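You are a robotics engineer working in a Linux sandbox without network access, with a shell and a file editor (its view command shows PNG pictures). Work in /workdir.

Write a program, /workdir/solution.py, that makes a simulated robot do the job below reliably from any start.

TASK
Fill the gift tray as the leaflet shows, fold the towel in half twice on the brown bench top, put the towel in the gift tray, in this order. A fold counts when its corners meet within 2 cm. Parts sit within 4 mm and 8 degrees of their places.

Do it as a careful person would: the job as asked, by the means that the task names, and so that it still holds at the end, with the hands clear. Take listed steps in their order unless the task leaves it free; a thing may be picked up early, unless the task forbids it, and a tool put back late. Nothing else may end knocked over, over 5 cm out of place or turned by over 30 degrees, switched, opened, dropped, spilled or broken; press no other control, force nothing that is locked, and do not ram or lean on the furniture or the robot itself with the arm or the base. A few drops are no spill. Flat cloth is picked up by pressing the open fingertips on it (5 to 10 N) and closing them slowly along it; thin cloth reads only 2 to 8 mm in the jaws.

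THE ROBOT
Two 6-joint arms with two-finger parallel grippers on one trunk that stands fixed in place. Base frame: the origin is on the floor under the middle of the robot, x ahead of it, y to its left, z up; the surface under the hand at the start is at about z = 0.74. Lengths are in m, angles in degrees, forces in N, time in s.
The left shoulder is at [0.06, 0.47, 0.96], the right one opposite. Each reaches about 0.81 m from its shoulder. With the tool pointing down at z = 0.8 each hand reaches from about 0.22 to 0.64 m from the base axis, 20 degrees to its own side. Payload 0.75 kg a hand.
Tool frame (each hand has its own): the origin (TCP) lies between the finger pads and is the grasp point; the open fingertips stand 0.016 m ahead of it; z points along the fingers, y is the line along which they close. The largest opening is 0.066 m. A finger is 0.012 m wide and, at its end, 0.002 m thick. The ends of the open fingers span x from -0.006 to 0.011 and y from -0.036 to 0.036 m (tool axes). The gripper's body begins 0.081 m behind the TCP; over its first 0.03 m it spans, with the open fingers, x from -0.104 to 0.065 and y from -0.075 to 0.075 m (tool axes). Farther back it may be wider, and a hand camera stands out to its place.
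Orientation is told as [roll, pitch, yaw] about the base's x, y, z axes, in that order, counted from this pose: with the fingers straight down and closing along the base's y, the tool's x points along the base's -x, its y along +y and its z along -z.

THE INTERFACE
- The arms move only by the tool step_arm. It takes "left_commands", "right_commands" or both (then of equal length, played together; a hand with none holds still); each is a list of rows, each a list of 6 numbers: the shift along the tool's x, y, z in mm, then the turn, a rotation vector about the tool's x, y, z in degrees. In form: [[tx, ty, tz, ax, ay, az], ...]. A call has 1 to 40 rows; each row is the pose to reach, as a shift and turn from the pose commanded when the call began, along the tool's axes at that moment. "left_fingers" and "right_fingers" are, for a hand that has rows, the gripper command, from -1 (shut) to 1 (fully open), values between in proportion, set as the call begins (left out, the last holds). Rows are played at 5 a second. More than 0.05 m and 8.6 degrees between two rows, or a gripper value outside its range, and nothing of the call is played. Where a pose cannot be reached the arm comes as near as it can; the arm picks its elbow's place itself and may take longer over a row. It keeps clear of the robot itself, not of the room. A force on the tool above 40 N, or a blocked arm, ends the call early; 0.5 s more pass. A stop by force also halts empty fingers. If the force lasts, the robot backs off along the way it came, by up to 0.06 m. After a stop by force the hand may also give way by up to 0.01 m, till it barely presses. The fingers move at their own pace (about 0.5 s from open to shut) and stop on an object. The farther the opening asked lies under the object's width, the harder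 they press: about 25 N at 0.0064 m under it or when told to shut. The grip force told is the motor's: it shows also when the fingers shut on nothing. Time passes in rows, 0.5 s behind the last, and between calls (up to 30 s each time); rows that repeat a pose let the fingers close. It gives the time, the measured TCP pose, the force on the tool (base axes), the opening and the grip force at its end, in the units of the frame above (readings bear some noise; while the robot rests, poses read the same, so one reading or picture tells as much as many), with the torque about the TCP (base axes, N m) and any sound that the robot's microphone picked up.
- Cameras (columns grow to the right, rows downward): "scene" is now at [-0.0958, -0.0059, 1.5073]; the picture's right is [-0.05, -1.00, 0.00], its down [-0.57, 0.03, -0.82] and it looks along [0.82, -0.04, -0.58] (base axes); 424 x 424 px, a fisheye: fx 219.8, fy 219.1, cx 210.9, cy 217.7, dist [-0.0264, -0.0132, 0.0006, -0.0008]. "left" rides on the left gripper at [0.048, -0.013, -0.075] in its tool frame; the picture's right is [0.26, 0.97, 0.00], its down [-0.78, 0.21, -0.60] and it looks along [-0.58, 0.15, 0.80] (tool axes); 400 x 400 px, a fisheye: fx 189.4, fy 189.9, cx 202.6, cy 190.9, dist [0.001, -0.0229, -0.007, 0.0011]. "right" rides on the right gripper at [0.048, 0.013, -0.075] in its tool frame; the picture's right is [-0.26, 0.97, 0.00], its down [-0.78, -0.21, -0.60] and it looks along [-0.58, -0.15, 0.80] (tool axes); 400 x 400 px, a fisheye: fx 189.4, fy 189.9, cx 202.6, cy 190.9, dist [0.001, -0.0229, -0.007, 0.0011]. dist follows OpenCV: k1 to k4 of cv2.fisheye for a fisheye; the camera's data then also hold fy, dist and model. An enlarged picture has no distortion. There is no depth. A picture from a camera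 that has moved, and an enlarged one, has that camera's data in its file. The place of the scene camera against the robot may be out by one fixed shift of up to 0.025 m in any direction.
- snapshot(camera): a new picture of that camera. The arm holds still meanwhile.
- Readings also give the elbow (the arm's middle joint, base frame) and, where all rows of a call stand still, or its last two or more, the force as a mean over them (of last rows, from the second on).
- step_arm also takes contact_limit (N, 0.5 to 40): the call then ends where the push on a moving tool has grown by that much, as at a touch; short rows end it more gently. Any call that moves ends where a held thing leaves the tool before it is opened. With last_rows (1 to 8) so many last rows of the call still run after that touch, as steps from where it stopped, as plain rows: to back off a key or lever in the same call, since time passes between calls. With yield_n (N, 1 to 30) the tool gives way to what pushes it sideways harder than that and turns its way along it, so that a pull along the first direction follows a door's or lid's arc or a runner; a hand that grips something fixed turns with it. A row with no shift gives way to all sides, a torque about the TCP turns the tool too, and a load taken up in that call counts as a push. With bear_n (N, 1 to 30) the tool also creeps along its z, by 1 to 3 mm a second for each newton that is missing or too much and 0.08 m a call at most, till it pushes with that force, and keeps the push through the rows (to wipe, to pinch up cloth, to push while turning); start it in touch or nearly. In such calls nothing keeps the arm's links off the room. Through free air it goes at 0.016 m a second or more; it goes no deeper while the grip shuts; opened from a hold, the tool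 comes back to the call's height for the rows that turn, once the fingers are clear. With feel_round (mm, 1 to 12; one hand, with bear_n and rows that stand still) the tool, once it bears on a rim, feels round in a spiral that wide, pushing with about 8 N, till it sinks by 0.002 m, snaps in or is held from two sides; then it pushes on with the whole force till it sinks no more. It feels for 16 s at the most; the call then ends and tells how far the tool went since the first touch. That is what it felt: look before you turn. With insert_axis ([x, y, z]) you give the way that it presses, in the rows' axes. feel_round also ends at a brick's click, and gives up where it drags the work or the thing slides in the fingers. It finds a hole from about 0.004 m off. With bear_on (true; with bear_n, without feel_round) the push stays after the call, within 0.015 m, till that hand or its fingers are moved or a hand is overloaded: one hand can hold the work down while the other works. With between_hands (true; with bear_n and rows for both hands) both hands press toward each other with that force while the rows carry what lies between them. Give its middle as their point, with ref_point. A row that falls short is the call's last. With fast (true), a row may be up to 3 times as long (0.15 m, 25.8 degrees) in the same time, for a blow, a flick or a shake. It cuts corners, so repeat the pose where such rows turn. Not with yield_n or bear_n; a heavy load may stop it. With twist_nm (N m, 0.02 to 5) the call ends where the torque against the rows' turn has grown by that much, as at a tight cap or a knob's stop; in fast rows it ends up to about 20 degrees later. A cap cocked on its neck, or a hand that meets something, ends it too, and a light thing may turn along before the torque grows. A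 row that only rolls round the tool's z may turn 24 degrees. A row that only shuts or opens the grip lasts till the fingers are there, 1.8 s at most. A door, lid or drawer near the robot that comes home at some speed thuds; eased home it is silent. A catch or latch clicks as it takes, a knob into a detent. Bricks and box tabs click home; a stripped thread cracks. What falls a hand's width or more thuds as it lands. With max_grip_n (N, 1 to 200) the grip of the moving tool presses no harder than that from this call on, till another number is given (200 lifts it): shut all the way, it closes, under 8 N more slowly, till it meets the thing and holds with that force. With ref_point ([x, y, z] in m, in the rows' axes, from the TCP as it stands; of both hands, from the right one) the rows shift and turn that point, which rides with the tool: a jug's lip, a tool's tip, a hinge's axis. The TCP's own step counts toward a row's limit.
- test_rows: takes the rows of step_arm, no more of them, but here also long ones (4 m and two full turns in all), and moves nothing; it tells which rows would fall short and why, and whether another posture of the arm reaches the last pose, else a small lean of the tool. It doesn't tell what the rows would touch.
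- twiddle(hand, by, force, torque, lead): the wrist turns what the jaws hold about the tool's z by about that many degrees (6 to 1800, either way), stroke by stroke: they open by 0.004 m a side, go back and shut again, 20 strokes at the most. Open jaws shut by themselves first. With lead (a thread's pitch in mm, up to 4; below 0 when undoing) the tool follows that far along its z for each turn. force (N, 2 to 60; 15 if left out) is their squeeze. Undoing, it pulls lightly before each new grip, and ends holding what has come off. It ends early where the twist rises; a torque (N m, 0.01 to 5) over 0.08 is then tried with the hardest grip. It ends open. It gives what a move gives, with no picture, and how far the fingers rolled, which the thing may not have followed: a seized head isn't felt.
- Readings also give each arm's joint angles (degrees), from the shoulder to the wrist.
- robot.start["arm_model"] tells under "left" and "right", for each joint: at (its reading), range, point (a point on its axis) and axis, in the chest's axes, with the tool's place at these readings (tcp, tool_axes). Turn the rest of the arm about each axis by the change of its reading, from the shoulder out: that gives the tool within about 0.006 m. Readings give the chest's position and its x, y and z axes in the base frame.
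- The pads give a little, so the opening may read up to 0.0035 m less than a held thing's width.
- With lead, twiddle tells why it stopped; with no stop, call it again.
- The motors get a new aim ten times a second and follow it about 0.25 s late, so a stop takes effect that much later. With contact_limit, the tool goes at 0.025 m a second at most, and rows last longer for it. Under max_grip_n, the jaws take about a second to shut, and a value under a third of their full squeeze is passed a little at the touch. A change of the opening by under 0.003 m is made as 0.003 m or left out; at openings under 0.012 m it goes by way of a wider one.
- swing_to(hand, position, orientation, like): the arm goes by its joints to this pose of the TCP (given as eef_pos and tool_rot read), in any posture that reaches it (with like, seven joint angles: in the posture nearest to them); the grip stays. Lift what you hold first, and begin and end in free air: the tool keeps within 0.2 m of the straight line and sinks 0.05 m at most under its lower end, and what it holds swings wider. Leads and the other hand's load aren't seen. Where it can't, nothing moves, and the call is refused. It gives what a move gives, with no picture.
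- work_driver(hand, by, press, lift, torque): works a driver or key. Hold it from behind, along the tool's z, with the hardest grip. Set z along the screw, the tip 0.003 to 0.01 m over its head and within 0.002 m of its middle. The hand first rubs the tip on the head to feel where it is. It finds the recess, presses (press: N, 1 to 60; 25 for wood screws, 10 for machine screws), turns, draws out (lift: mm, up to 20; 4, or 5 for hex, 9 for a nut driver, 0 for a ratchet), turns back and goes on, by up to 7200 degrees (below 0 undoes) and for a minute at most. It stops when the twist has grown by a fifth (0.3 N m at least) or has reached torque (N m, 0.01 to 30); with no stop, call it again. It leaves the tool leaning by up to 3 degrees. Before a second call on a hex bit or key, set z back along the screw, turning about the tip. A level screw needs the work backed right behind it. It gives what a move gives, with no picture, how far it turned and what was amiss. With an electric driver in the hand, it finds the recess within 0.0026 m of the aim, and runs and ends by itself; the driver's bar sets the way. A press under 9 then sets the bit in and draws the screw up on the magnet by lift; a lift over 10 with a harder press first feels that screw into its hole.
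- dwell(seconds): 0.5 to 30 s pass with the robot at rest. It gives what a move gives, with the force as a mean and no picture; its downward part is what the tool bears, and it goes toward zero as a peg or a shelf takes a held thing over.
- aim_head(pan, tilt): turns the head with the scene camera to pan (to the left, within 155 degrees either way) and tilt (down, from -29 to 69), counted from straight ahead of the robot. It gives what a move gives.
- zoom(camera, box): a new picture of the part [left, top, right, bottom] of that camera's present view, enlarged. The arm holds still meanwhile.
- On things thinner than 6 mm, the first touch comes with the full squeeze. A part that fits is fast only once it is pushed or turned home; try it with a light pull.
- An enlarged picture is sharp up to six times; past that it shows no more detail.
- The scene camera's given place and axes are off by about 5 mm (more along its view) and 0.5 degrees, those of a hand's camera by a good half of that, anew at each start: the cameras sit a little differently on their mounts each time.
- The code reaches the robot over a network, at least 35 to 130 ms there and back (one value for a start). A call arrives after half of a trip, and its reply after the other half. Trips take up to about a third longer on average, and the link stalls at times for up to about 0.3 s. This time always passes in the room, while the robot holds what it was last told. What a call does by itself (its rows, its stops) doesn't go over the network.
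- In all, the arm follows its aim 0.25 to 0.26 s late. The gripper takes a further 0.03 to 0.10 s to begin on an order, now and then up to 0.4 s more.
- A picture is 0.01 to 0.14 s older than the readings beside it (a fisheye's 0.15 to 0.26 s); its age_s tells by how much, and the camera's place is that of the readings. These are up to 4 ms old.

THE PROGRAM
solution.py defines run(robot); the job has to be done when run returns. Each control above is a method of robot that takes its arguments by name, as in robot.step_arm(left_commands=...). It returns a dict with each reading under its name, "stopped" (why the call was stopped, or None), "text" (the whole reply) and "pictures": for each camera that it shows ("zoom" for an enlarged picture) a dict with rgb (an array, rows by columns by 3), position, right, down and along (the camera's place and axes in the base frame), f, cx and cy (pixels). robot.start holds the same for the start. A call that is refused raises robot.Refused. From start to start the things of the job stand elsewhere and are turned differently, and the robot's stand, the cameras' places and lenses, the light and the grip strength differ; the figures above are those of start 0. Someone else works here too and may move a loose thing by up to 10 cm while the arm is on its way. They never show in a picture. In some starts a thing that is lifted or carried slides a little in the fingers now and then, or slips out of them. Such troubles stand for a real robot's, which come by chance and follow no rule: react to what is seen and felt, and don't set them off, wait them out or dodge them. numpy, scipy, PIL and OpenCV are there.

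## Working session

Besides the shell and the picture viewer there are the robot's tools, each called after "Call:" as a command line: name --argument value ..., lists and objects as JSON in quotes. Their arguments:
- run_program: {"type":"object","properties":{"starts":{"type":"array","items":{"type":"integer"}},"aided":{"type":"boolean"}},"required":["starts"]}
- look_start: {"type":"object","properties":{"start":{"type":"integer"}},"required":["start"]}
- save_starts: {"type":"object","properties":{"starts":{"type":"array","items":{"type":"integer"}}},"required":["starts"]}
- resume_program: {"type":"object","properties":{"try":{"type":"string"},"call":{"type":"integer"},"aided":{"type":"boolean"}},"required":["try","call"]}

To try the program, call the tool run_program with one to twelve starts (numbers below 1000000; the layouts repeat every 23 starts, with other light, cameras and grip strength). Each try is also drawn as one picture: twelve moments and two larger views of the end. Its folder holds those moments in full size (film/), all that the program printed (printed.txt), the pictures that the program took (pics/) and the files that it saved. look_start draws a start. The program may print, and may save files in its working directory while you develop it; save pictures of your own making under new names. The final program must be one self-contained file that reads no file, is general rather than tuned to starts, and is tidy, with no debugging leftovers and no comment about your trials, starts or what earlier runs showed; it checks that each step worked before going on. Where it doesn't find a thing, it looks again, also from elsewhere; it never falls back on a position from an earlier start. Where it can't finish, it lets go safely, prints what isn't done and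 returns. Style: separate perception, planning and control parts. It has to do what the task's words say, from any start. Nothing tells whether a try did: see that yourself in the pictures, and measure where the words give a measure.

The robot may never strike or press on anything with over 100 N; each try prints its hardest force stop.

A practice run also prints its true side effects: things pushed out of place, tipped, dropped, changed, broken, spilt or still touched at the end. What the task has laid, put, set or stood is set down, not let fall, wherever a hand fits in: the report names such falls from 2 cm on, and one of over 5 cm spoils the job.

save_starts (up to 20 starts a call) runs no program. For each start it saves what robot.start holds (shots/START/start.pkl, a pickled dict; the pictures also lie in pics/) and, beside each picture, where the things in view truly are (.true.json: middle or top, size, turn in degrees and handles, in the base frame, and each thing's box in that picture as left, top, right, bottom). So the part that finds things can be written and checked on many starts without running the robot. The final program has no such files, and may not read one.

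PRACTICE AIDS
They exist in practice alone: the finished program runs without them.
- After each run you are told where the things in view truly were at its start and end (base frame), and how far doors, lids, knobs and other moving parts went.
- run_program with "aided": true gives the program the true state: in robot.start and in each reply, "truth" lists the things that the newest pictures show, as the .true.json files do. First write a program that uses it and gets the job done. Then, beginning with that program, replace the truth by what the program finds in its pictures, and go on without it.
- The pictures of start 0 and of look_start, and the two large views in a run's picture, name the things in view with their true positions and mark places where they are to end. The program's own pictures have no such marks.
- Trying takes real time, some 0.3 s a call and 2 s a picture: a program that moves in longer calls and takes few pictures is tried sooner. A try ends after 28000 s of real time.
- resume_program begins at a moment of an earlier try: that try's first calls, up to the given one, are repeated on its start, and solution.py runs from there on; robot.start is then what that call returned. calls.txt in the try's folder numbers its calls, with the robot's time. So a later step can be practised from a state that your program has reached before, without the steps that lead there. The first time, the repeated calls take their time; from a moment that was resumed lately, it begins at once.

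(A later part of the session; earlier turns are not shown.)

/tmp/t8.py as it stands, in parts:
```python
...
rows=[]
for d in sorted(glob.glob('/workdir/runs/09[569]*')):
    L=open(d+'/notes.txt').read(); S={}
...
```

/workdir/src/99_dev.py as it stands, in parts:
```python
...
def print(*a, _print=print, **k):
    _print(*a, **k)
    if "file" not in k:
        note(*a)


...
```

```bash
cd /workdir && cat /tmp/t8.py; sed -i 's/09\[569\]\*/09[9]*/' /tmp/t8.py; for s in 128 131 129; do echo == $s; grep "STAT\|corner stack\|pinched\|Setback" runs/100_start$s/notes.txt | sed -n '/STAT land1/,/STAT packet/p' | cut -c1-200; done; sed -n 175,402p src/55_cloth_plans.py
```

```text
import re,glob,numpy as np
rows=[]
for d in sorted(glob.glob('/workdir/runs/09[569]*')):
    L=open(d+'/notes.txt').read(); S={}
    for m in re.finditer(r'STAT (\w+) (\S+) c2 \[(.*?)\] c1 \[(.*?)\] c3 \[(.*?)\] c4 \[(.*?)\] tips (.*?) \[(0\.\d+), (0\.\d+)\]',L):
        S[m[1]]=dict(c2=np.array(eval(m[3])),c1=np.array(eval(m[4])),c3=np.array(eval(m[5])),c4=np.array(eval(m[6])),op=float(m[9])*1000,yaw=int(m[2]),tips=eval(m[7]))
    l=S['land2']; t=np.array(l['tips'][-1]); r=S['raised']
    f=lambda k:'%3d %3d,%3d %3d'%(*S[k]['c1'][:2],*S[k]['c4'][:2])
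    P=np.array([[0,0],*[S['packet'][k][:2] for k in('c1','c3','c4')]]); g=np.linalg.norm(P[:,None]-P,axis=2).max()
    rows.append((S['nipped']['op'],'%s op %.1f %.1f %.1f tip %3d %3d  d1 %2.0f d4 %2.0f | l2 %s | fr %s | pk %s c3 %2d %3d | g %2.0f mid %3.0f'%(d.split('/')[-1].replace('_start','/'),S['nipped']['op'],r['op'],l['op'],t[0],t[1],np.linalg.norm(l['c1']-t),np.linalg.norm(l['c4']-t),f('land2'),f('free'),f('packet'),*S['packet']['c3'][:2],g,(S['packet']['c1'][1]+S['packet']['c4'][1]-S['packet']['c3'][1])/2)))
for _,s in sorted(rows): print(s)
== 128
[321 570s] STAT land1 19 c2 [372, -95, 3] c1 [4, 255, 3] c3 [28, 1, 23] c4 [32, 230, 27] tips [[35, 235, 19], [24, 6, 17]] [0.0041, 0.0024] gaps [37, 28, 255, 229, 255, 232]
[328 583s] STAT square 18 c2 [372, -95, 3] c1 [0, 255, 3] c3 [16, -5, 19] c4 [12, 242, 17] tips [] [0.0331, 0.0334] gaps [18, 17, 255, 247, 260, 242]
[343 636s] STAT square 66 c2 [535, -6, 3] c1 [2, 255, 3] c3 [15, -6, 18] c4 [14, 242, 17] tips [] [0.012, 0.0125] gaps [18, 16, 255, 248, 262, 242]
[347 653s] corner stack right [295.7  99.8] [301.3  99. ]
[355 674s]   pinched right 0.0065
[360 682s] corner stack left [405.3 330.8] [404.7 324.4]
[365 693s]   pinched left 0.0048
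[368 695s] STAT nipped 66 c2 [525, 2, 3] c1 [27, 224, 8] c3 [15, -6, 15] c4 [27, 224, 18] tips [[232, 234, 15], [26, 219, 7]] [0.0046, 0.006] gaps [0, 16, 226, 230, 230, 226]
[371 703s] corner stack right [546.3   4. ] [554.2  -6.6]
[373 704s] corner stack left [644.1 232.7] [638.9 226.1]
[374 704s] STAT raised 67 c2 [541, -3, 3] c1 [18, 123, 96] c3 [14, -5, 15] c4 [14, 115, 111] tips [[218, 130, 94], [11, 123, 91]] [0.0043, 0.0055] gaps [9, 15, 125, 120, 128, 116]
[376 710s] STAT land2 67 c2 [541, -3, 3] c1 [30, 12, 32] c3 [14, -6, 16] c4 [20, 7, 47] tips [[225, 32, 25], [21, 18, 28]] [0.0043, 0.0055] gaps [11, 16, 32, 14, 24, 21]
[380 717s] STAT free 67 c2 [541, -3, 3] c1 [7, -1, 20] c3 [13, -6, 9] c4 [21, -15, 17] tips [[227, 33, 24], [11, 4, 113]] [0.0043, 0.0324] gaps [20, 15, 7, 12, 8, 26]
[391 744s] STAT packet 66 c2 [541, -5, 3] c1 [-1, 2, 16] c3 [14, -6, 9] c4 [23, -14, 17] tips [] [0.0334, 0.0115] gaps [28, 15, 2, 12, 16, 27]
== 131
[285 505s] STAT land1 12 c2 [340, -72, 3] c1 [0, 253, 3] c3 [23, 4, 21] c4 [29, 227, 26] tips [[35, 227, 19], [23, 4, 20]] [0.0031, 0.0021] gaps [39, 24, 253, 223, 250, 229]
[292 518s] STAT square 13 c2 [340, -75, 3] c1 [4, 255, 3] c3 [4, -10, 10] c4 [-1, 234, 7] tips [] [0.033, 0.0333] gaps [21, 11, 255, 244, 265, 234]
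[307 568s] STAT square 64 c2 [502, -58, 3] c1 [3, 256, 3] c3 [3, -11, 10] c4 [-1, 234, 7] tips [] [0.0122, 0.0122] gaps [22, 11, 256, 245, 267, 234]
[310 582s] corner stack right [269.6  55.4] [275.6  50.2]
[318 599s]   pinched right 0.0044
[323 608s] corner stack left [383.2 275.1] [381.3 271.3]
[328 623s]   pinched left 0.0062
[331 625s] STAT nipped 64 c2 [490, -50, 3] c1 [31, 224, 13] c3 [3, -11, 10] c4 [17, 210, 14] tips [[225, 225, 14], [27, 214, 9]] [0.0042, 0.0044] gaps [19, 11, 226, 222, 236, 211]
[334 633s] corner stack right [515.8 -52.1] [519.4 -62.3]
[336 634s] corner stack left [612.2 164.5] [603.2 164.7]
[337 634s] STAT raised 66 c2 [504, -55, 3] c1 [18, 122, 94] c3 [4, -11, 10] c4 [-1, 120, 99] tips [[206, 124, 94], [10, 118, 94]] [0.0042, 0.0042] gaps [19, 12, 123, 131, 134, 120]
[339 641s] STAT land2 66 c2 [504, -55, 3] c1 [28, 11, 30] c3 [4, -11, 11] c4 [11, 20, 32] tips [[213, 32, 25], [19, 12, 27]] [0.0042, 0.0039] gaps [19, 12, 30, 32, 33, 23]
[343 648s] STAT free 66 c2 [505, -54, 3] c1 [8, 4, 24] c3 [4, -11, 10] c4 [1, -8, 21] tips [[213, 34, 23], [7, 0, 112]] [0.0042, 0.033] gaps [14, 12, 9, 4, 16, 8]
[354 675s] STAT packet 67 c2 [503, -55, 3] c1 [-8, 11, 20] c3 [3, -12, 9] c4 [2, -9, 20] tips [] [0.033, 0.012] gaps [22, 12, 13, 3, 25, 9]
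== 129
[329 592s] STAT land1 14 c2 [355, -78, 3] c1 [2, 254, 3] c3 [26, 2, 33] c4 [30, 226, 31] tips [[34, 228, 20], [21, 6, 20]] [0.0026, 0.0026] gaps [40, 26, 254, 224, 254, 228]
[336 606s] STAT square 14 c2 [355, -78, 3] c1 [1, 254, 3] c3 [-2, -3, 21] c4 [3, 242, 12] tips [] [0.0328, 0.0325] gaps [13, 3, 254, 244, 257, 242]
[351 654s] STAT square 65 c2 [506, -57, 3] c1 [3, 257, 3] c3 [-2, -3, 20] c4 [5, 243, 12] tips [] [0.0117, 0.0114] gaps [14, 4, 257, 246, 260, 243]
[354 666s] corner stack right [269.9  51.9] [275.8  46.7]
[362 687s]   pinched right 0.0065
[367 695s] corner stack left [376.  272.6] [379.6 274.3]
[372 706s]   pinched left 0.0044
[375 708s] STAT nipped 65 c2 [494, -49, 3] c1 [27, 223, 11] c3 [-2, -3, 19] c4 [22, 225, 39] tips [[231, 228, 15], [24, 216, 10]] [0.0042, 0.0062] gaps [6, 4, 225, 229, 228, 226]
[378 716s] corner stack right [514.5 -51.1] [529.7 -63.3]
[380 717s] corner stack left [611.  167.7] [601.4 176.3]
[381 717s] STAT raised 69 c2 [515, -56, 3] c1 [16, 134, 91] c3 [-1, -4, 19] c4 [17, 119, 118] tips [[218, 125, 95], [11, 129, 91]] [0.0039, 0.006] gaps [15, 4, 135, 124, 138, 120]
[383 724s] STAT land2 69 c2 [517, -57, 3] c1 [22, 16, 28] c3 [-3, -4, 15] c4 [5, 4, 50] tips [[221, 40, 25], [16, 15, 25]] [0.0039, 0.0057] gaps [21, 5, 27, 11, 32, 6]
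[387 730s] STAT free 69 c2 [517, -57, 3] c1 [5, 3, 23] c3 [-3, -6, 9] c4 [1, -15, 14] tips [[223, 41, 23], [8, 3, 117]] [0.0039, 0.0328] gaps [18, 7, 6, 9, 13, 15]
[397 755s] STAT packet 72 c2 [517, -57, 3] c1 [-3, 6, 23] c3 [-3, -5, 9] c4 [0, -14, 13] tips [] [0.033, 0.0117] gaps [20, 6, 7, 9, 12, 14]
HANGING = (-0.09, 0.505)
LAYING = ((-0.07, 0.465), (0.0, 0.458), (0.07, 0.45), (0.16, 0.345), (0.26, 0.229))
LIFTING = ((0.16, 0.345), (0.06, 0.46))
LAYING_LEAD = frame([-0.005, -0.028, 0.0], about_z(0.07))
RETURNING = ((0.17, 0.195), (0.10, 0.12), (0.05, 0.06), (0.025, 0.02))

# Each hand lands this far ahead and to the left of that. The second fold pushes the inner
# layer out at both its ends alike if the first lays that layer a little to the right.
LANDING = {"left": (0.008, -0.022), "right": (-0.003, 0.002)}

# The second fold, as (aside, height, turn, slant) from the square's right side.
RAISING = ((0.185, 0.05, -35, 0), (0.16, 0.08, -18, 10), (0.125, 0.095, 0, 25))
LOWERING = ((0.087, 0.082, 15, 35), (0.056, 0.055, 30, 35), (0.035, 0.026, 40, 30))
SIDE_INSET, SIDE_SPAN = 0.019, 0.2

# How the square's near right corner gives way, at the most, as the second fold is made.
CREEP = frame([0.0, -0.025, 0.0], about_z(np.radians(8)))

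# For each hand, the square's corners that it takes and lands on, and the bearings into them.
TAKEN = {"right": (0, -np.pi / 4), "left": (3, -3 * np.pi / 4)}
MET = {"right": (1, np.pi / 4), "left": (2, 3 * np.pi / 4)}
SIDE_PINCHES = {"right": TWO_LAYERS, "left": CREASE}

# The packet is scooped up across its loose corners and trails from there, askew of its long
# sides. It is pulled in over the tray's end wall, as (short of the goal, height, slant).
LOWEST_CORNER, GRIP_INSET = np.array([[0.003, 0.008, 0.0], [0.052, 0.049, 0.0]])
SCOOPING, TRAILING = np.radians([39.0, 14.0])
CARRYING_HEIGHT = 0.39
LEAVING = ((0.005, 0.05, 25), (0.03, 0.14, 25), (0.05, 0.28, 15), (0.03, CARRYING_HEIGHT, 0))
BAY_HALF = np.array([0.088, 0.156])
ENTERING = ((0.30, CARRYING_HEIGHT, -20), (0.30, 0.26, -35), (0.29, 0.225, -35), (0.25, 0.21, -35),
            (0.19, 0.185, -30), (0.12, 0.135, -20), (0.06, 0.085, -10), (-0.005, 0.05, 0),
            (0.0, 0.015, 5))


def hem_holds(site, ahead, height):
    """Both hands at the corners of a short edge, `ahead` of a site along its x."""
    return {hand: Hold(apply(site, [ahead, SIDE[hand] * HEM_SPREAD, height]),
                       yaw_of(site) - np.pi / 2 - SIDE[hand] * np.pi / 4) for hand in HANDS}


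def landing_holds(hem, ahead, height):
    """Each hand `ahead` of its corner of a short edge that lies on the bench."""
    return {hand: dataclasses.replace(hold, point=corner + about_z(hem.facing) @ [
        ahead + LANDING[hand][0], LANDING[hand][1], height])
            for (hand, hold), corner in zip(hem_holds(hem.site, ahead, height).items(), (hem.start, hem.end))}


def side_holds(square, span, aside, height, turn, slant):
    """Both hands, `span` apart, on the square's left side, which is `aside` of its right side."""
    side = square.right_side
    yaw, turn = yaw_of(side), np.radians(turn)
    return {"right": Hold(apply(side, [SIDE_INSET, aside - 0.008, height]), yaw - turn, np.radians(slant)),
            "left": Hold(apply(side, [SIDE_INSET + span, aside, height]), yaw + turn)}


def stroke_holds(origin, start, end, turn):
    """The holds that draw the right hand's fingertips between two points, given in a frame."""
    start, end = apply(origin, start), apply(origin, end)
    slope = 0.007 * unit(end - start)
    return [{"right": Hold(point, yaw_of(origin) + np.radians(turn))}
            for point in (start - slope + 0.052 * UP, start - slope + 0.022 * UP, start,
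                          end, end + slope + 0.022 * UP, end + slope + 0.072 * UP)]


def smoothing_strokes(square):
    """Strokes that smooth the top layer toward its corner after the second fold, the best first."""
    return [stroke_holds(square.right_side, [along + 0.022, aside + 0.002, 0.015], [along, aside, 0.015], -65)
            for along, aside in ((0.035, 0.026), (0.028, 0.038), (0.024, 0.05))]


def clearing_holds(packet):
    """The stroke that slides the packet's near end away from what stands on its right."""
    return stroke_holds(packet.right_side, [0.07, 0.065, 0.011], [0.07, 0.11, 0.011], -65)


def turning_holds(start, goal, share):
    """Both hands on the square's diagonal, when it has gone a share of the way between two poses."""
    change = difference(goal, start)
    pose = nudged(start, share * change)
    reach = 0.075 + 0.002 * share
    return {hand: Hold(apply(pose, [SIDE[hand] * reach, SIDE[hand] * reach, 0.0]),
                       bearing(start[:3, 3] - CHAINS[hand].shoulder) + (share - 0.5) * change[5])
            for hand in HANDS}


def trailing_hold(point, tail, short, height, slant):
    """The hold on a packet that trails toward the bearing `tail`, `short` of a point."""
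    return {"right": Hold(point + short * heading(tail) + height * UP,
                          tail - TRAILING + SCOOPING - np.pi / 2, np.radians(slant))}


def scoop_line(corner, yaw):
    """Where and toward which bearing the fingers take a packet's near right corner."""
    return corner + about_z(yaw) @ LOWEST_CORNER, yaw + SCOOPING


def scoop_cost(room, corner, yaw):
    return FOUR_LAYERS.cost(room, "right", *scoop_line(corner, yaw))


def square_at(pose):
    return Sheet(apply(pose, np.array([[-1, 1, 0], [-1, -1, 0], [1, -1, 0], [1, 1, 0]]) * [*SQUARE, 0] / 2))


def crowding(room, square):
    """The cost of a square's nearness to the things on the bench and to its edge."""
    rim = np.vstack([between(a, b, 9) for a, b in zip(square.corners, np.roll(square.corners, 1, axis=0))])
    return 60 * (max(0.0, 0.03 - room.thing_gap(rim + 0.01 * UP))
                 + max(0.0, room.bench_edge + 0.022 - rim[:, 0].min()))


def site_cost(room, site):
    """The cost of finishing the first fold once the towel's lower edge lies at this site."""
    return (crowding(room, square_at(site @ frame([SQUARE[0] / 2, 0.0, 0.0])))
            + holds_cost(room, hem_holds(site, *RETURNING[0]), hem_holds(site, *RETURNING[-1]),
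                         released(hem_holds(site, *RETURNING[-1]))))


def plan_site(room):
    """Where the towel's lower edge is best laid, given that it may land a little off."""
    def cost(site):
        return (holds_cost(room, hem_holds(site, LAYING[-1][0] - 0.03, LAYING[-1][1]))
                + sum(site_cost(room, shifted(site, [error, error, 0.0])) for error in (0.01, -0.01)) / 2)

    near = max(0.30, room.bench_edge + 0.035)
    return min((frame([near + np.sin(turn) * TOWEL_WIDTH / 2, y, BENCH_Z], about_z(turn))
                for turn in np.radians([20, 12]) for y in (0.06, 0.04, 0.08)), key=cost)


def square_cost(room, square, limit=np.inf):
    """The cost of folding a square where it lies and of taking the packet up; inf from `limit` on."""
    def parts():
        yield crowding(room, square)
        for hand, (index, inward) in TAKEN.items():
            yield 2 * SIDE_PINCHES[hand].cost(room, hand, square.corners[index], square.yaw + inward)
        landing = side_holds(square, SIDE_SPAN, *LOWERING[-1])
        yield holds_cost(room, landing, released(landing)) / 2
        yield scoop_cost(room, square.corners[1], square.yaw) / 2
        crept = square.right_side @ CREEP
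        yield min(scoop_cost(room, crept[:3, 3], yaw_of(crept)) / 2, 1.5)

    total = 0.0
    for part in parts():
        total += part
        if total >= limit:
            return np.inf
    return total


def plan_square(room):
    """The pose in which the square is best folded again, or None."""
    best, least = None, np.inf
    for yaw, y, x in itertools.product(np.radians([58, 50, 66, 42]), (0.04, 0.06, 0.02, 0.08, 0.1), (0.0, 0.02)):
        pose = (frame([x + max(0.275, room.bench_edge + 0.025), y, BENCH_Z], about_z(yaw))
                @ frame([SQUARE[0] / 2, -SQUARE[1] / 2, 0.0]))
        cost = square_cost(room, square_at(pose), least)
        if cost < least:
            best, least = pose, cost
    return best


def plan_drag(room, hem):
    """The hold to which the left hand drags a hem's start, and where its end will lie; or None.

    The flat end of the towel swings round, so that its long edge points away from the rest.
    """
    anchor, best, least = hem.start + 0.25 * heading(hem.facing), None, np.inf
    for x, y, turn in itertools.product((0.235, 0.265, 0.295), np.arange(-0.08, 0.11, 0.03), (0.0, 0.5)):
        point = np.array([x, y, BENCH_Z])
        way = bearing(point - anchor) + np.pi / 2
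        drag = Hold(point + 0.02 * UP, way - np.pi / 4 - turn)
        pose, cost = plan_hold(room, "left", drag)
        cost += 0.3 * np.linalg.norm(point - hem.start) + 0.1 * turn
        if cost < least:
            crowded = room.beside("left", room.calibration.joints("left", pose))
            cost += holds_cost(crowded, *({"right": ONE_LAYER.hold(
                point + 0.23 * heading(way + error) + height * UP, way + error + 0.75 * np.pi)}
                for error, height in ((-0.1, 0.0), (0.1, 0.0), (0.0, 0.1))))
        if cost < least:
            best, least = (drag, Hem(point, point + 0.23 * heading(way))), cost
    return best


@dataclass
class Entry:
    """A way into the tray. The packet's loose corners go to `corner`, a frame in a corner of the bay."""
    corner: np.ndarray

    @property
    def goal(self):
        return apply(self.corner, GRIP_INSET + [0.0, 0.01, 0.0])

    @property
    def tail(self):
        return yaw_of(self.corner) + TRAILING

    @property
    def keys(self):
        return [trailing_hold(self.goal, self.tail, *key) for key in ENTERING]

    def squaring_holds(self, length):
        """The stroke that draws the top layer toward the bay's side, which stops the layers below."""
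        return stroke_holds(self.corner, [0.045 + length / 4, 0.06 + length, 0.018], [0.045, 0.06, 0.018], -51)

    def lookouts(self):
        """Holds from which the right hand's camera may see the packet's fold."""
        return [{"right": Hold(apply(self.corner, [0.045, aside, 0.10]), yaw_of(self.corner) + np.radians(turn))}
                for aside, turn in ((0.06, 0), (0.05, -25), (0.03, -51))]


def bay_excess(room, points):
    """How far the farthest of the points lies outside the tray's empty bay."""
    return float((np.abs(apply(inverse(room.poses[TRAY]), points) - TRAY.BAY)[:, :2] - BAY_HALF).max())


def plan_entry(room):
    """The best way to take the packet into the tray, or None."""
    best, least = None, np.inf
    for end in (-1, 1):
        bay = levelled(room.poses[TRAY] @ frame(TRAY.BAY, about_z(end * np.pi / 2)))
        entry = Entry(bay @ frame([-0.122, -0.083, 0.0]))
        hanging = entry.goal + ENTERING[0][0] * heading(entry.tail) + np.vstack(
            [0.05 * circle(8) + height * UP for height in (0.07, 0.15, 0.22)])
        cost = 100 * max(0.0, 0.02 - room.gap(hanging, [TRAY, *PARTS])) + holds_cost(room, *entry.keys)
        if cost < least:
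            best, least = entry, cost
    return best
```

```bash
cd /workdir && cat > /tmp/t8.py <<'E'
import re,glob,sys,numpy as np
rows=[]
for d in sorted(sum((glob.glob('/workdir/runs/%s_*'%k) for k in sys.argv[1:]),[])):
    L=open(d+'/notes.txt').read(); S={}
    for m in re.finditer(r'STAT (\w+) (\S+) c2 \[(.*?)\] c1 \[(.*?)\] c3 \[(.*?)\] c4 \[(.*?)\] tips (.*?) \[(0\.\d+), (0\.\d+)\]',L):
        S[m[1]]=dict(c2=np.array(eval(m[3])),c1=np.array(eval(m[4])),c3=np.array(eval(m[5])),c4=np.array(eval(m[6])),op=float(m[9])*1000,yaw=int(m[2]),tips=eval(m[7]))
    if 'packet' not in S: continue
    l=S['land2']; t=np.array(l['tips'][-1]); q=S['square']
    f=lambda k:'%3d %3d,%3d %3d'%(*S[k]['c1'][:2],*S[k]['c4'][:2])
    def g(k):
        if k not in S: return -1
        P=np.array([[0,0],*[S[k][c][:2] for c in('c1','c3','c4')]]); return np.linalg.norm(P[:,None]-P,axis=2).max()
    rows.append((S['nipped']['op'],'%s sq c3 %2d %3d c4 %3d %3d | op %.1f tip %2d %2d | l2 %s | fr %s | pk %s c3 %2d %3d | g %2.0f %2.0f %2.0f %2.0f'%(d.split('/')[-1].replace('_start','/'),*q['c3'][:2],*(q['c4']-q['c1'])[:2],S['nipped']['op'],t[0],t[1],f('land2'),f('free'),f('packet'),*S['packet']['c3'][:2],g('free'),g('packet'),g('in'),g('end'))))
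for _,s in sorted(rows): print(s)
E
python3 /tmp/t8.py 096 099 100
```

```text
099/125 sq c3  0 -10 c4  -5 -14 | op 4.0 tip 18 20 | l2  25  18, 11  20 | fr  18   8,  0  -3 | pk   0  12,  0  -2 c3  1 -10 | g 25 22 22  9
099/127 sq c3 -3  -5 c4  -1  -9 | op 4.2 tip 13 27 | l2  23  25, 11  28 | fr   2  11, -5  -2 | pk -14  18, -4  -1 c3 -3  -6 | g 18 26 22 21
099/136 sq c3 -2 -12 c4   1 -16 | op 4.2 tip 13 23 | l2  20  20,  4  25 | fr   8   5,-10  -3 | pk -13  14, -9  -1 c3 -1 -12 | g 20 29 37 27
096/105 sq c3  1  -5 c4  -5 -11 | op 4.3 tip 23 29 | l2  33  24, 21  18 | fr  14   7,  4  -8 | pk   1   9,  2  -9 c3  0  -5 | g 18 18 20 16
100/119 sq c3  1  -6 c4  -4 -16 | op 4.4 tip 16 11 | l2  21  12,  9  16 | fr   3   1, -3 -11 | pk  -2   2, -3 -10 c3 -2  -7 | g 13 12 216 216
100/131 sq c3  3 -11 c4  -4 -22 | op 4.4 tip 19 12 | l2  28  11, 11  20 | fr   8   4,  1  -8 | pk  -8  11,  2  -9 c3  3 -12 | g 16 25 26 13
100/130 sq c3  1  -9 c4  -4 -16 | op 4.5 tip 19 21 | l2  23  20,  7  26 | fr  12   4,  0   4 | pk   1   6,  0   2 c3  2 -11 | g 17 17 20  9
096/113 sq c3  1 -12 c4   2 -17 | op 4.6 tip 22 20 | l2  25  18, 10  19 | fr   9   0,  1  -5 | pk   3   1,  1  -4 c3  1 -11 | g 14 12 19  9
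096/98 sq c3 -1  -6 c4   5 -15 | op 4.6 tip 21 21 | l2  21  16,  3  22 | fr  12   1,  0  -1 | pk   3   3,  1  -1 c3 -1  -8 | g 17 12 20 14
100/124 sq c3  1 -10 c4   1 -17 | op 4.7 tip 18 15 | l2  15  11,  5  24 | fr  10  -3, -4   0 | pk  -4   4, -7  -2 c3  0 -11 | g 14 16 17 13
100/117 sq c3  5 -12 c4   2 -20 | op 5.0 tip 16  9 | l2  21  14,  0  18 | fr   6  -4, -6  -6 | pk  -7  -3, -6  -7 c3  4 -13 | g 13 15 17 10
100/137 sq c3  2 -13 c4  -5 -25 | op 5.3 tip 20 12 | l2  24  13, -6  24 | fr   7 -10, -8  -6 | pk  -2  -4, -7  -4 c3  1 -16 | g 17 16 23 12
099/118 sq c3 -2  -8 c4   2 -14 | op 5.8 tip 15 22 | l2  20  21,  8  24 | fr  13  11,  0  -1 | pk   1  13,  1  -3 c3 -1 -10 | g 24 23 25 14
100/128 sq c3 15  -6 c4  12 -13 | op 6.0 tip 21 18 | l2  30  12, 20   7 | fr   7  -1, 21 -15 | pk  -1   2, 23 -14 c3 14  -6 | g 26 29 28 28
096/104 sq c3 -4  -7 c4  -2 -12 | op 6.1 tip 18 25 | l2  27  18,  2  32 | fr  15   5, -2  -6 | pk  16   4, -2  -6 c3 -4  -7 | g 23 23 20 17
096/94 sq c3  4 -13 c4  -1 -21 | op 6.2 tip 19 19 | l2  25  22,  5  14 | fr  12   0, -4   0 | pk   0   1, -3   0 c3  3 -13 | g 16 14 24 12
100/129 sq c3 -2  -3 c4   2 -14 | op 6.2 tip 16 15 | l2  22  16,  5   4 | fr   5   3,  1 -15 | pk  -3   6,  0 -14 c3 -3  -5 | g 18 20 20 15
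096/106 sq c3  0  -6 c4  -3 -13 | op 6.3 tip 19 21 | l2  26  18, -4  19 | fr  17   4,  5 -11 | pk   4   5,  5 -11 c3 -1  -8 | g 22 16 19 11
099/115 sq c3  5 -12 c4  -3 -24 | op 6.7 tip 16 12 | l2  19  12, -6  21 | fr   9  -8, -7  -7 | pk   0  -7, -5  -8 c3  5 -14 | g 16 15 17 10
099/133 sq c3 -2  -6 c4  -2 -16 | op 6.7 tip 12 30 | l2  19  23,  5  26 | fr   9   6, -1  -2 | pk  -2  10, -2  -2 c3 -1  -6 | g 16 16 21  9
096/96 sq c3 -3  -6 c4  -2 -13 | op 6.8 tip 16 17 | l2  23  19, 10  18 | fr  11   4,  4  -8 | pk   1   6,  3  -8 c3 -4  -7 | g 18 14 14 10
100/121 sq c3  1  -7 c4   4 -15 | op 6.8 tip 20 15 | l2  19  14, 10  23 | fr   9  -2,  0  -4 | pk   2   4,  0  -5 c3  1  -8 | g 10 12 17 12
100/150 sq c3 -3  -3 c4   3 -13 | op 6.8 tip 18 23 | l2  24  22, 14  23 | fr  13   9,  6  -2 | pk   3  10,  7  -2 c3 -3  -4 | g 20 15 12 10
096/114 sq c3  2  -8 c4   1 -15 | op 7.0 tip 22 16 | l2  18  17,  5  19 | fr  12  -3,  2  -5 | pk   6  -1,  2  -7 c3  2 -10 | g 12 10 16 14
096/103 sq c3  0  -8 c4  -6  -9 | op 7.1 tip 23 26 | l2  31  22, 19  27 | fr  20   6,  7  -1 | pk   6   7,  5  -3 c3  1  -7 | g 23 15 17 10
099/116 sq c3 -2  -7 c4   2 -17 | op 7.1 tip 20 25 | l2  27  24,  4  24 | fr  18   7,  4  -6 | pk   6   8,  4  -6 c3 -2  -7 | g 24 17 19  9
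099/126 sq c3 -1  -7 c4   0 -10 | op 7.1 tip 13 19 | l2  19  21, 13  21 | fr   9   8, -2  -7 | pk  -2  11, -1  -7 c3 -2  -7 | g 19 18 21 13
096/93 sq c3  4  -1 c4   1  -5 | op 7.2 tip 23 35 | l2  27  32,  3  29 | fr  10  11,  2  -8 | pk   2  12,  4  -8 c3  3  -1 | g 21 20 24 22
099/132 sq c3  0  -4 c4   3 -13 | op 7.2 tip 14 28 | l2  17  21, -9  22 | fr  -2   9,-10  -4 | pk  -7  11, -7  -5 c3  0  -4 | g 15 17 16  8
099/120 sq c3  0  -5 c4   0  -9 | op 7.3 tip 14 25 | l2  17  27,  8  26 | fr   5   9, -4   1 | pk  -2  10, -2   0 c3  0  -6 | g 17 16 25 14
099/134 sq c3  2  -7 c4   0 -13 | op 7.3 tip 15 29 | l2  22  22,  9  25 | fr   6   5, -4  -9 | pk   0   7, -2 -10 c3  2  -7 | g 17 17 23 12
096/108 sq c3  5  -1 c4  -1  -6 | op 7.4 tip 19 25 | l2  26  26, 20  20 | fr  10   9,  6  -7 | pk   5  11,  8  -7 c3  3  -1 | g 16 18 17 11
099/123 sq c3  2  -5 c4   2 -18 | op 7.5 tip 14 24 | l2  24  19, 11  23 | fr   9  -1,  0  -2 | pk   0   4,  3  -3 c3  1  -6 | g  9 10 16  9
096/100 sq c3 -1  -4 c4   5  -6 | op 7.9 tip 20 29 | l2  26  24, 12  27 | fr  18   0, 12  -9 | pk  10   0, 12 -11 c3 -2  -4 | g 20 16 32 31
```

```bash
cd /workdir && cat > /tmp/t10.py <<'E'
import re,glob,sys,numpy as np,itertools
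np.set_printoptions(precision=1,suppress=True,linewidth=200)
R=[]
for d in sorted(sum((glob.glob('/workdir/runs/%s_*'%k) for k in ('096','099','100')),[])):
    L=open(d+'/notes.txt').read(); S={}
    for m in re.finditer(r'STAT (\w+) (\S+) c2 \[(.*?)\] c1 \[(.*?)\] c3 \[(.*?)\] c4 \[(.*?)\] tips (.*?) \[(0\.\d+), (0\.\d+)\]',L):
        S[m[1]]=dict(P=np.array([eval(m[4])[:2],[0,0],eval(m[5])[:2],eval(m[6])[:2]],float),op=float(m[9])*1000,tips=eval(m[7]))
    if 'packet' not in S: continue
    R.append((d.split('/')[-1][:3],S['free']['P'],S['packet']['P'],np.array(S['land2']['tips'][-1][:2],float),S['nipped']['op']))
b=np.array([r[0] for r in R]); F=np.array([r[1] for r in R]); K=np.array([r[2] for r in R]); T=np.array([r[3] for r in R]); op=np.array([r[4] for r in R])
for k in sorted(set(b)): print(k,(b==k).sum(),T[b==k].mean(0),T[b==k].std(0),F[b==k].mean(0).ravel(),K[b==k].mean(0).ravel())
off=np.array([T[b=='100'].mean(0)-T[b==k].mean(0) for k in b])
print('stroke effect flat',(K-F)[op<5.2].mean(0).ravel(),(K-F)[op<5.2].std(0).ravel()); print('curled',(K-F)[op>5.2].mean(0).ravel(),(K-F)[op>5.2].std(0).ravel())
res=[]
for a,dx,dy,d1 in itertools.product((0,.25,.5,.75,1),(-6,-4,-2,0,2,4),(-4,-2,0,2,4),(0,-2,-4)):
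    P=F+a*(K-F); P[:,[0,3]]+=(off*[0.8,0.8]+[dx,dy])[:,None]; P[:,2,1]+=d1; P[:,3,1]-=d1
    g=np.linalg.norm(P[:,:,None]-P[:,None],axis=3).max((1,2))
    res.append((np.mean(1/(1+np.exp(-(g-20)/1.5))),a,dx,dy,d1,(g>20).sum(),g.mean()))
res.sort()
for r in res[:6]+[r for r in res if r[4]==0][:6]+[r for r in res if r[2:5]==(0,0,0)]: print(np.round(r,2).tolist())
E
python3 /tmp/t10.py
```

```text
096 12 [20.4 23.6] [2.2 5.4] [13.3  3.7  0.   0.   0.4 -6.8  3.1 -5.8] [ 4.8  4.8  0.   0.   0.1 -6.8  3.2 -6.2]
099 12 [14.8 23.7] [2.2 4.8] [ 8.7  5.8  0.   0.   0.5 -8.  -3.2 -3.8] [-2.8  9.2  0.   0.  -0.1 -7.9 -2.  -4. ]
100 10 [18.3 15.1] [1.7 4.2] [ 8.   0.1  0.   0.   2.5 -9.3  0.8 -6.3] [-2.1  3.8  0.   0.   1.7 -9.3  0.9 -6.5]
stroke effect flat [-12.9   3.9   0.    0.   -0.7  -0.2  -0.1  -0.1] [4.7 2.9 0.  0.  1.  0.6 1.2 1.3]
curled [-8.7  2.1  0.   0.  -0.5  0.1  0.8 -0.4] [3.2 1.7 0.  0.  0.7 0.7 1.3 1. ]
[0.11, 0.25, -4.0, -2.0, -2.0, 1.0, 15.3]
[0.11, 0.5, -2.0, -2.0, -2.0, 1.0, 15.12]
[0.11, 0.5, -4.0, -2.0, -2.0, 2.0, 15.1]
[0.12, 0.25, -2.0, -2.0, -2.0, 1.0, 15.45]
[0.13, 0.25, -6.0, -2.0, -2.0, 2.0, 15.53]
[0.13, 0.25, -4.0, 0.0, 0.0, 3.0, 15.51]
[0.13, 0.25, -4.0, 0.0, 0.0, 3.0, 15.51]
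[0.13, 0.5, -2.0, 0.0, 0.0, 2.0, 15.27]
[0.13, 0.5, -4.0, 0.0, 0.0, 3.0, 15.39]
[0.14, 0.25, -2.0, 0.0, 0.0, 3.0, 15.58]
[0.15, 0.5, -2.0, -2.0, 0.0, 3.0, 15.49]
[0.15, 0.25, -6.0, 0.0, 0.0, 3.0, 15.88]
[0.15, 0.5, 0.0, 0.0, 0.0, 2.0, 15.53]
[0.17, 0.75, 0.0, 0.0, 0.0, 4.0, 15.64]
[0.17, 0.25, 0.0, 0.0, 0.0, 4.0, 15.98]
[0.21, 1.0, 0.0, 0.0, 0.0, 8.0, 16.27]
[0.25, 0.0, 0.0, 0.0, 0.0, 6.0, 17.01]
```

```bash
cd /workdir && cat src/37_cloth.py src/35_calibration.py
```

```text
# ======================================================================================
# Perception: the towel
# ======================================================================================

TOWEL_WIDTH, FOLD_WIDTH = 0.252, 0.126
SQUARE, PACKET = (0.246, 0.260), (0.252, 0.138)


@dataclass
class Line:
    """A straight stretch of an outline, with the cloth on its left."""
    point: np.ndarray
    way: np.ndarray

    @property
    def inward(self):
        return np.cross(UP, self.way)

    def crossing(self, other):
        return self.point + self.way * cross2(other.point - self.point, other.way) / cross2(self.way, other.way)


def fit_line(points, way):
    """The line through most of the points that runs roughly along `way`."""
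    weights = np.ones(len(points))
    for softness in (0.006, 0.003, 0.002, 0.002):
        line = Line(weights @ points / weights.sum(), way)
        along, across = (points - line.point) @ way, (points - line.point) @ line.inward
        slope = (weights * along) @ across / ((weights * along) @ along + 1e-9)
        way = unit(way + slope * line.inward)
        weights = 1.0 / (1.0 + ((across - slope * along) / softness) ** 2)
    return Line(line.point, way)


@dataclass
class Corner:
    """A corner of an outline, with the bearings along which the outline comes and goes."""
    point: np.ndarray
    coming: float
    going: float
    index: int

    @property
    def inward(self):
        return self.going + np.pi / 2 - wrap(self.going - self.coming) / 2

    @property
    def skew(self):
        return abs(wrap(self.going - self.coming - np.pi / 2))


@dataclass
class Hem:
    """A short edge of the towel from corner to corner, with the cloth on its left."""
    start: np.ndarray
    end: np.ndarray

    @property
    def middle(self):
        return (self.start + self.end) / 2

    @property
    def length(self):
        return float(np.linalg.norm(self.end - self.start))

    @property
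    def facing(self):
        """The bearing from the edge into the cloth."""
        return wrap(bearing(self.end - self.start) + np.pi / 2)

    @property
    def site(self):
        return frame(self.middle, about_z(self.facing))


@dataclass
class Sheet:
    """The folded towel's corners, counter-clockwise from the left one of its short edges."""
    corners: np.ndarray

    @property
    def yaw(self):
        return bearing(self.corners[2:].mean(0) - self.corners[:2].mean(0))

    @property
    def pose(self):
        return frame(self.corners.mean(0), about_z(self.yaw))

    @property
    def right_side(self):
        """The frame at the near right corner whose x points to the far right one."""
        return frame(self.corners[1], about_z(bearing(self.corners[2] - self.corners[1])))

    @property
    def sides(self):
        return np.linalg.norm(self.corners - np.roll(self.corners, -1, axis=0), axis=1)

    def moved_to(self, pose):
        return Sheet(apply(pose @ inverse(self.pose), self.corners))

    def fits(self, size):
        """Whether it is a rectangle of about this length and width."""
        diagonals = np.linalg.norm(self.corners[:2] - self.corners[2:], axis=1)
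        return np.abs(self.sides - np.tile(size[::-1], 2)).max() < 0.022 and np.ptp(diagonals) < 0.03


class Outline:
    """The outline, counter-clockwise, of the towel's largest patch or of that `near` a point.

    It is taken to lie `height` over the bench, and is `sure` where nothing hides its outside.
    """

    CELL, STEP = 0.0015, 0.002
    LOW, HIGH = np.array([0.10, -0.80]), np.array([0.95, 0.85])

    def __init__(self, view, height=0.004, near=None):
        xs, ys = (np.arange(low, high, self.CELL) for low, high in zip(self.LOW, self.HIGH))
        grid = np.stack(np.broadcast_arrays(xs, ys[:, None], BENCH_Z + height), -1).astype(np.float32)
        at = view.project(grid)
        seen = np.uint8(sample(view.open, at) > 0.99)
        cloth = np.uint8(sample(view.colour("blue"), at) > 0.3) * seen
        cloth = cv2.morphologyEx(cv2.morphologyEx(cloth, cv2.MORPH_OPEN, disc(1)), cv2.MORPH_CLOSE, disc(2))
        contours = cv2.findContours(cloth, cv2.RETR_EXTERNAL, cv2.CHAIN_APPROX_NONE)[0]
        contour = max((each for each in contours if cv2.contourArea(each) * self.CELL ** 2 > 0.0006),
                      key=cv2.contourArea if near is None else lambda each: cv2.pointPolygonTest(
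                          each, ((near[:2] - self.LOW) / self.CELL).tolist(), True),
                      default=np.zeros((1, 1, 2), np.int32))
        self.area = cv2.contourArea(contour) * self.CELL ** 2
        shade = cv2.GaussianBlur(np.log(sample(view.rgb.sum(2), at) + 0.01), (0, 0), 2.0)
        self.relief = np.hypot(*np.gradient(shade)) / self.CELL
        cells = contour[::-1 if cv2.contourArea(contour, True) < 0 else 1, 0].astype(float)
        cells = gaussian_filter1d(cells, 1.5, axis=0, mode="wrap")
        marks = np.r_[0.0, np.cumsum(np.linalg.norm(np.roll(cells, -1, axis=0) - cells, axis=1))]
        steps = np.arange(0.0, marks[-1] + 1e-9, self.STEP / self.CELL)
        cells = np.array([np.interp(steps, marks, np.r_[column, column[0]]) for column in cells.T]).T
        self.points = np.c_[self.LOW + cells * self.CELL, np.full(len(cells), BENCH_Z)]
        self.sure = sample(cv2.erode(seen, disc(3)), cells[None])[0] > 0

    def side(self, start, end, reach=0.015):
        """The line of the outline that runs near the way between two points, or None."""
        guess = Line((start + end) / 2, unit((end - start) * [1.0, 1.0, 0.0]))
        ways = unit(np.roll(self.points, -3, axis=0) - np.roll(self.points, 3, axis=0))
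        offsets = self.points - guess.point
        near = (self.sure & (np.abs(offsets @ guess.way) < np.linalg.norm(end - start) / 2)
                & (np.abs(offsets @ guess.inward) < reach) & (ways @ guess.way > 0.85))
        return fit_line(self.points[near], guess.way) if near.sum() >= 6 else None

    def corners(self, leg=0.03):
        """The corners that are about square."""
        count, span = len(self.points), int(leg / self.STEP)
        coming = self.points - np.roll(self.points, span, axis=0)
        going = np.roll(coming, -span, axis=0)
        turns = np.arctan2(cross2(coming, going), np.sum(coming * going, axis=1))
        peaks = (turns > 0.8) & (turns == maximum_filter1d(turns, 2 * span + 1, mode="wrap"))
        corners = []
        for index in np.flatnonzero(peaks):
            legs = [(index + sign * np.arange(3, span + 4)) % count for sign in (-1, 1)]
            if all(self.sure[each[:span * 2 // 3]].all() for each in legs):
                first, second = (fit_line(self.points[each[self.sure[each]]], unit(way[index]))
                                 for each, way in zip(legs, (coming, going)))
                corners.append(Corner(first.crossing(second), bearing(first.way),
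                                      bearing(second.way), index))
        return [corner for corner in corners if corner.skew < 0.6
                and np.linalg.norm(corner.point - self.points[corner.index]) < 0.015]

    def stacked_corner(self, point, inward, doubt):
        """Where the sides of a square corner near a point meet, whatever steps its layers make; or None."""
        coming, going = heading(inward + np.pi / 4), heading(inward - np.pi / 4)
        sides = [self.side(point + 0.08 * coming, point, doubt), self.side(point, point + 0.08 * going, doubt)]
        if any(side is None for side in sides) or cross2(sides[0].way, sides[1].way) < 0.9:
            return None
        return sides[0].crossing(sides[1])

    def roughness(self, points):
        """How steeply the cloth's shading changes at these points, which tells of creases."""
        return float(sample(self.relief, ((points[:, :2] - self.LOW) / self.CELL)[None]).mean())

    def hems(self, whole=True):
        """The stretches that may be a short edge with flat cloth behind it, the likeliest first.

        Each begins at a corner. Unless it is to be `whole`, the corner at its end may be tucked in.
        """
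        found, corners = [], self.corners()
        for first in corners:
            ahead = np.roll(self.points, -first.index, axis=0)
            ends = [(each.point, (each.index - first.index) % len(ahead), 0.03 * each.skew) for each in corners]
            ends += [(point, 85, 0.04) for point in ahead[85:86] if not whole]
            for end, count, doubt in ends:
                hem = Hem(first.point, end)
                if (0.19 if whole else 0.16) < hem.length < 0.28:
                    bulge = np.abs((ahead[:count] - hem.start) @ heading(hem.facing)).max()
                    rough = self.roughness(apply(hem.site, list(itertools.product(
                        np.linspace(0.02, 0.05, 7), np.linspace(-0.4, 0.4, 40) * hem.length, [0.0]))))
                    if bulge < 0.024 and rough < 10:
                        found.append((0.3 * abs(hem.length - TOWEL_WIDTH) + bulge + 0.03 * first.skew
                                      + doubt + 0.01 * rough, hem))
        return [hem for _, hem in sorted(found, key=lambda each: each[0])]

    def sheet(self, yaw):
        """The quadrangle that the outline makes, taken as turned about by `yaw`; or None."""
        box = cv2.boxPoints(cv2.minAreaRect(np.float32(self.points[:, :2])))
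        box = np.c_[box, np.full(4, BENCH_Z)]
        box = np.roll(box, -np.argmin((box + np.roll(box, -1, axis=0)) @ heading(yaw)), axis=0)
        sides = [self.side(a + 0.1 * (b - a), b + 0.1 * (a - b), 0.03)
                 for a, b in zip(box, np.roll(box, -1, axis=0))]
        if any(side is None for side in sides):
            return None
        return Sheet(np.array([sides[index - 1].crossing(side) for index, side in enumerate(sides)]))

    def overhang(self, corner):
        """How far a packet's loose side lies from the x of a frame at its loose corners, or None.

        The place of its fold tells that, as the corners themselves hide each other.
        """
        fold = self.side(*apply(corner, [[0.12, 0.14, 0.0], [0.0, 0.14, 0.0]]), 0.04)
        if fold is None:
            return None
        return apply(inverse(corner), fold.crossing(Line(corner[:3, 3], corner[:3, 1])))[1] - FOLD_WIDTH


# ======================================================================================
# Perception: where the arms and cameras truly are
# ======================================================================================

class Calibration:
    """The errors of both arms and all cameras, found from their views of the tray."""

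    # joint offsets, shift of the arm's base, shift and turn of its camera
    ARM_SPREAD = np.r_[np.radians([1.5, 1.0, 1.0, 3.0, 3.0, 3.0]), [0.006] * 3,
                       [0.003, 0.003, 0.004], np.radians([0.3] * 3)]
    SCENE_SPREAD = np.r_[[0.015] * 3, np.radians([0.5] * 3)]
    SPREADS = {"left": ARM_SPREAD, "right": ARM_SPREAD, "scene": SCENE_SPREAD,
               "tray": np.array([0.05, 0.05, 0.2])}
    VIEW_ERROR = np.r_[[0.0007] * 3, np.radians([0.15] * 3)]
    POSTURES = np.radians([[0, 20, 100, 0, 60, 0], [50, 40, 70, 0, 60, 50]])

    def __init__(self, mounts):
        self.mounts = mounts
        self.errors = {name: np.zeros(len(spread)) for name, spread in self.SPREADS.items()}
        self.sightings = []
        self.tray_guess = None

    def tool(self, hand, joints):
        """The true tool pose at these joint readings."""
        error = self.errors[hand]
        return shifted(CHAINS[hand].forward(joints + error[:6]), error[6:9])

    def joints(self, hand, tool):
        """The joint readings at this true tool pose."""
        error = self.errors[hand]
        return CHAINS[hand].backward(shifted(tool, -error[6:9])) - error[:6]

    def mount(self, hand):
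        return nudged(self.mounts[hand], self.errors[hand][9:])

    def camera(self, name, reported):
        """The true pose of a camera whose pose is reported so."""
        if name == "scene":
            return nudged(reported, self.errors[name])
        joints = CHAINS[name].backward(reported @ inverse(self.mounts[name]))
        return self.tool(name, joints) @ self.mount(name)

    @property
    def tray(self):
        return standing_at(self.tray_guess)(self.errors["tray"])

    def restart(self, tray_guess):
        self.sightings, self.tray_guess = [], tray_guess
        self.errors["tray"] = np.zeros(3)

    def add(self, camera, view, fit):
        """Takes in a free fit of the tray (see sight_tray) to a camera's view."""
        doubt = 4 * np.linalg.inv(fit.information + np.eye(6)) + np.diag(self.VIEW_ERROR ** 2)
        self.sightings.append((camera, view.reported, inverse(fit.pose) @ view.pose,
                               np.linalg.inv(np.linalg.cholesky(doubt))))
        names = ["tray", *{sighting[0]: None for sighting in self.sightings}]
        spread = np.concatenate([self.SPREADS[name] for name in names])
        cuts = np.cumsum([len(self.SPREADS[name]) for name in names])[:-1]

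        def misses(scaled):
            self.errors.update(zip(names, np.split(scaled * spread, cuts)))
            seen = [weight @ difference(self.camera(name, reported), self.tray @ relative)
                    for name, reported, relative, weight in self.sightings]
            tips = [(self.tool(hand, q) - CHAINS[hand].forward(q))[:3, 3] / 0.007
                    for hand in HANDS if hand in names for q in self.POSTURES]
            return np.concatenate([scaled, *tips, *(miss / (1 + miss @ miss / 40) ** 0.25
                                                    for miss in seen)])

        start = np.concatenate([self.errors[name] for name in names]) / spread
        misses(least_squares(misses, start, max_nfev=6).x)
```

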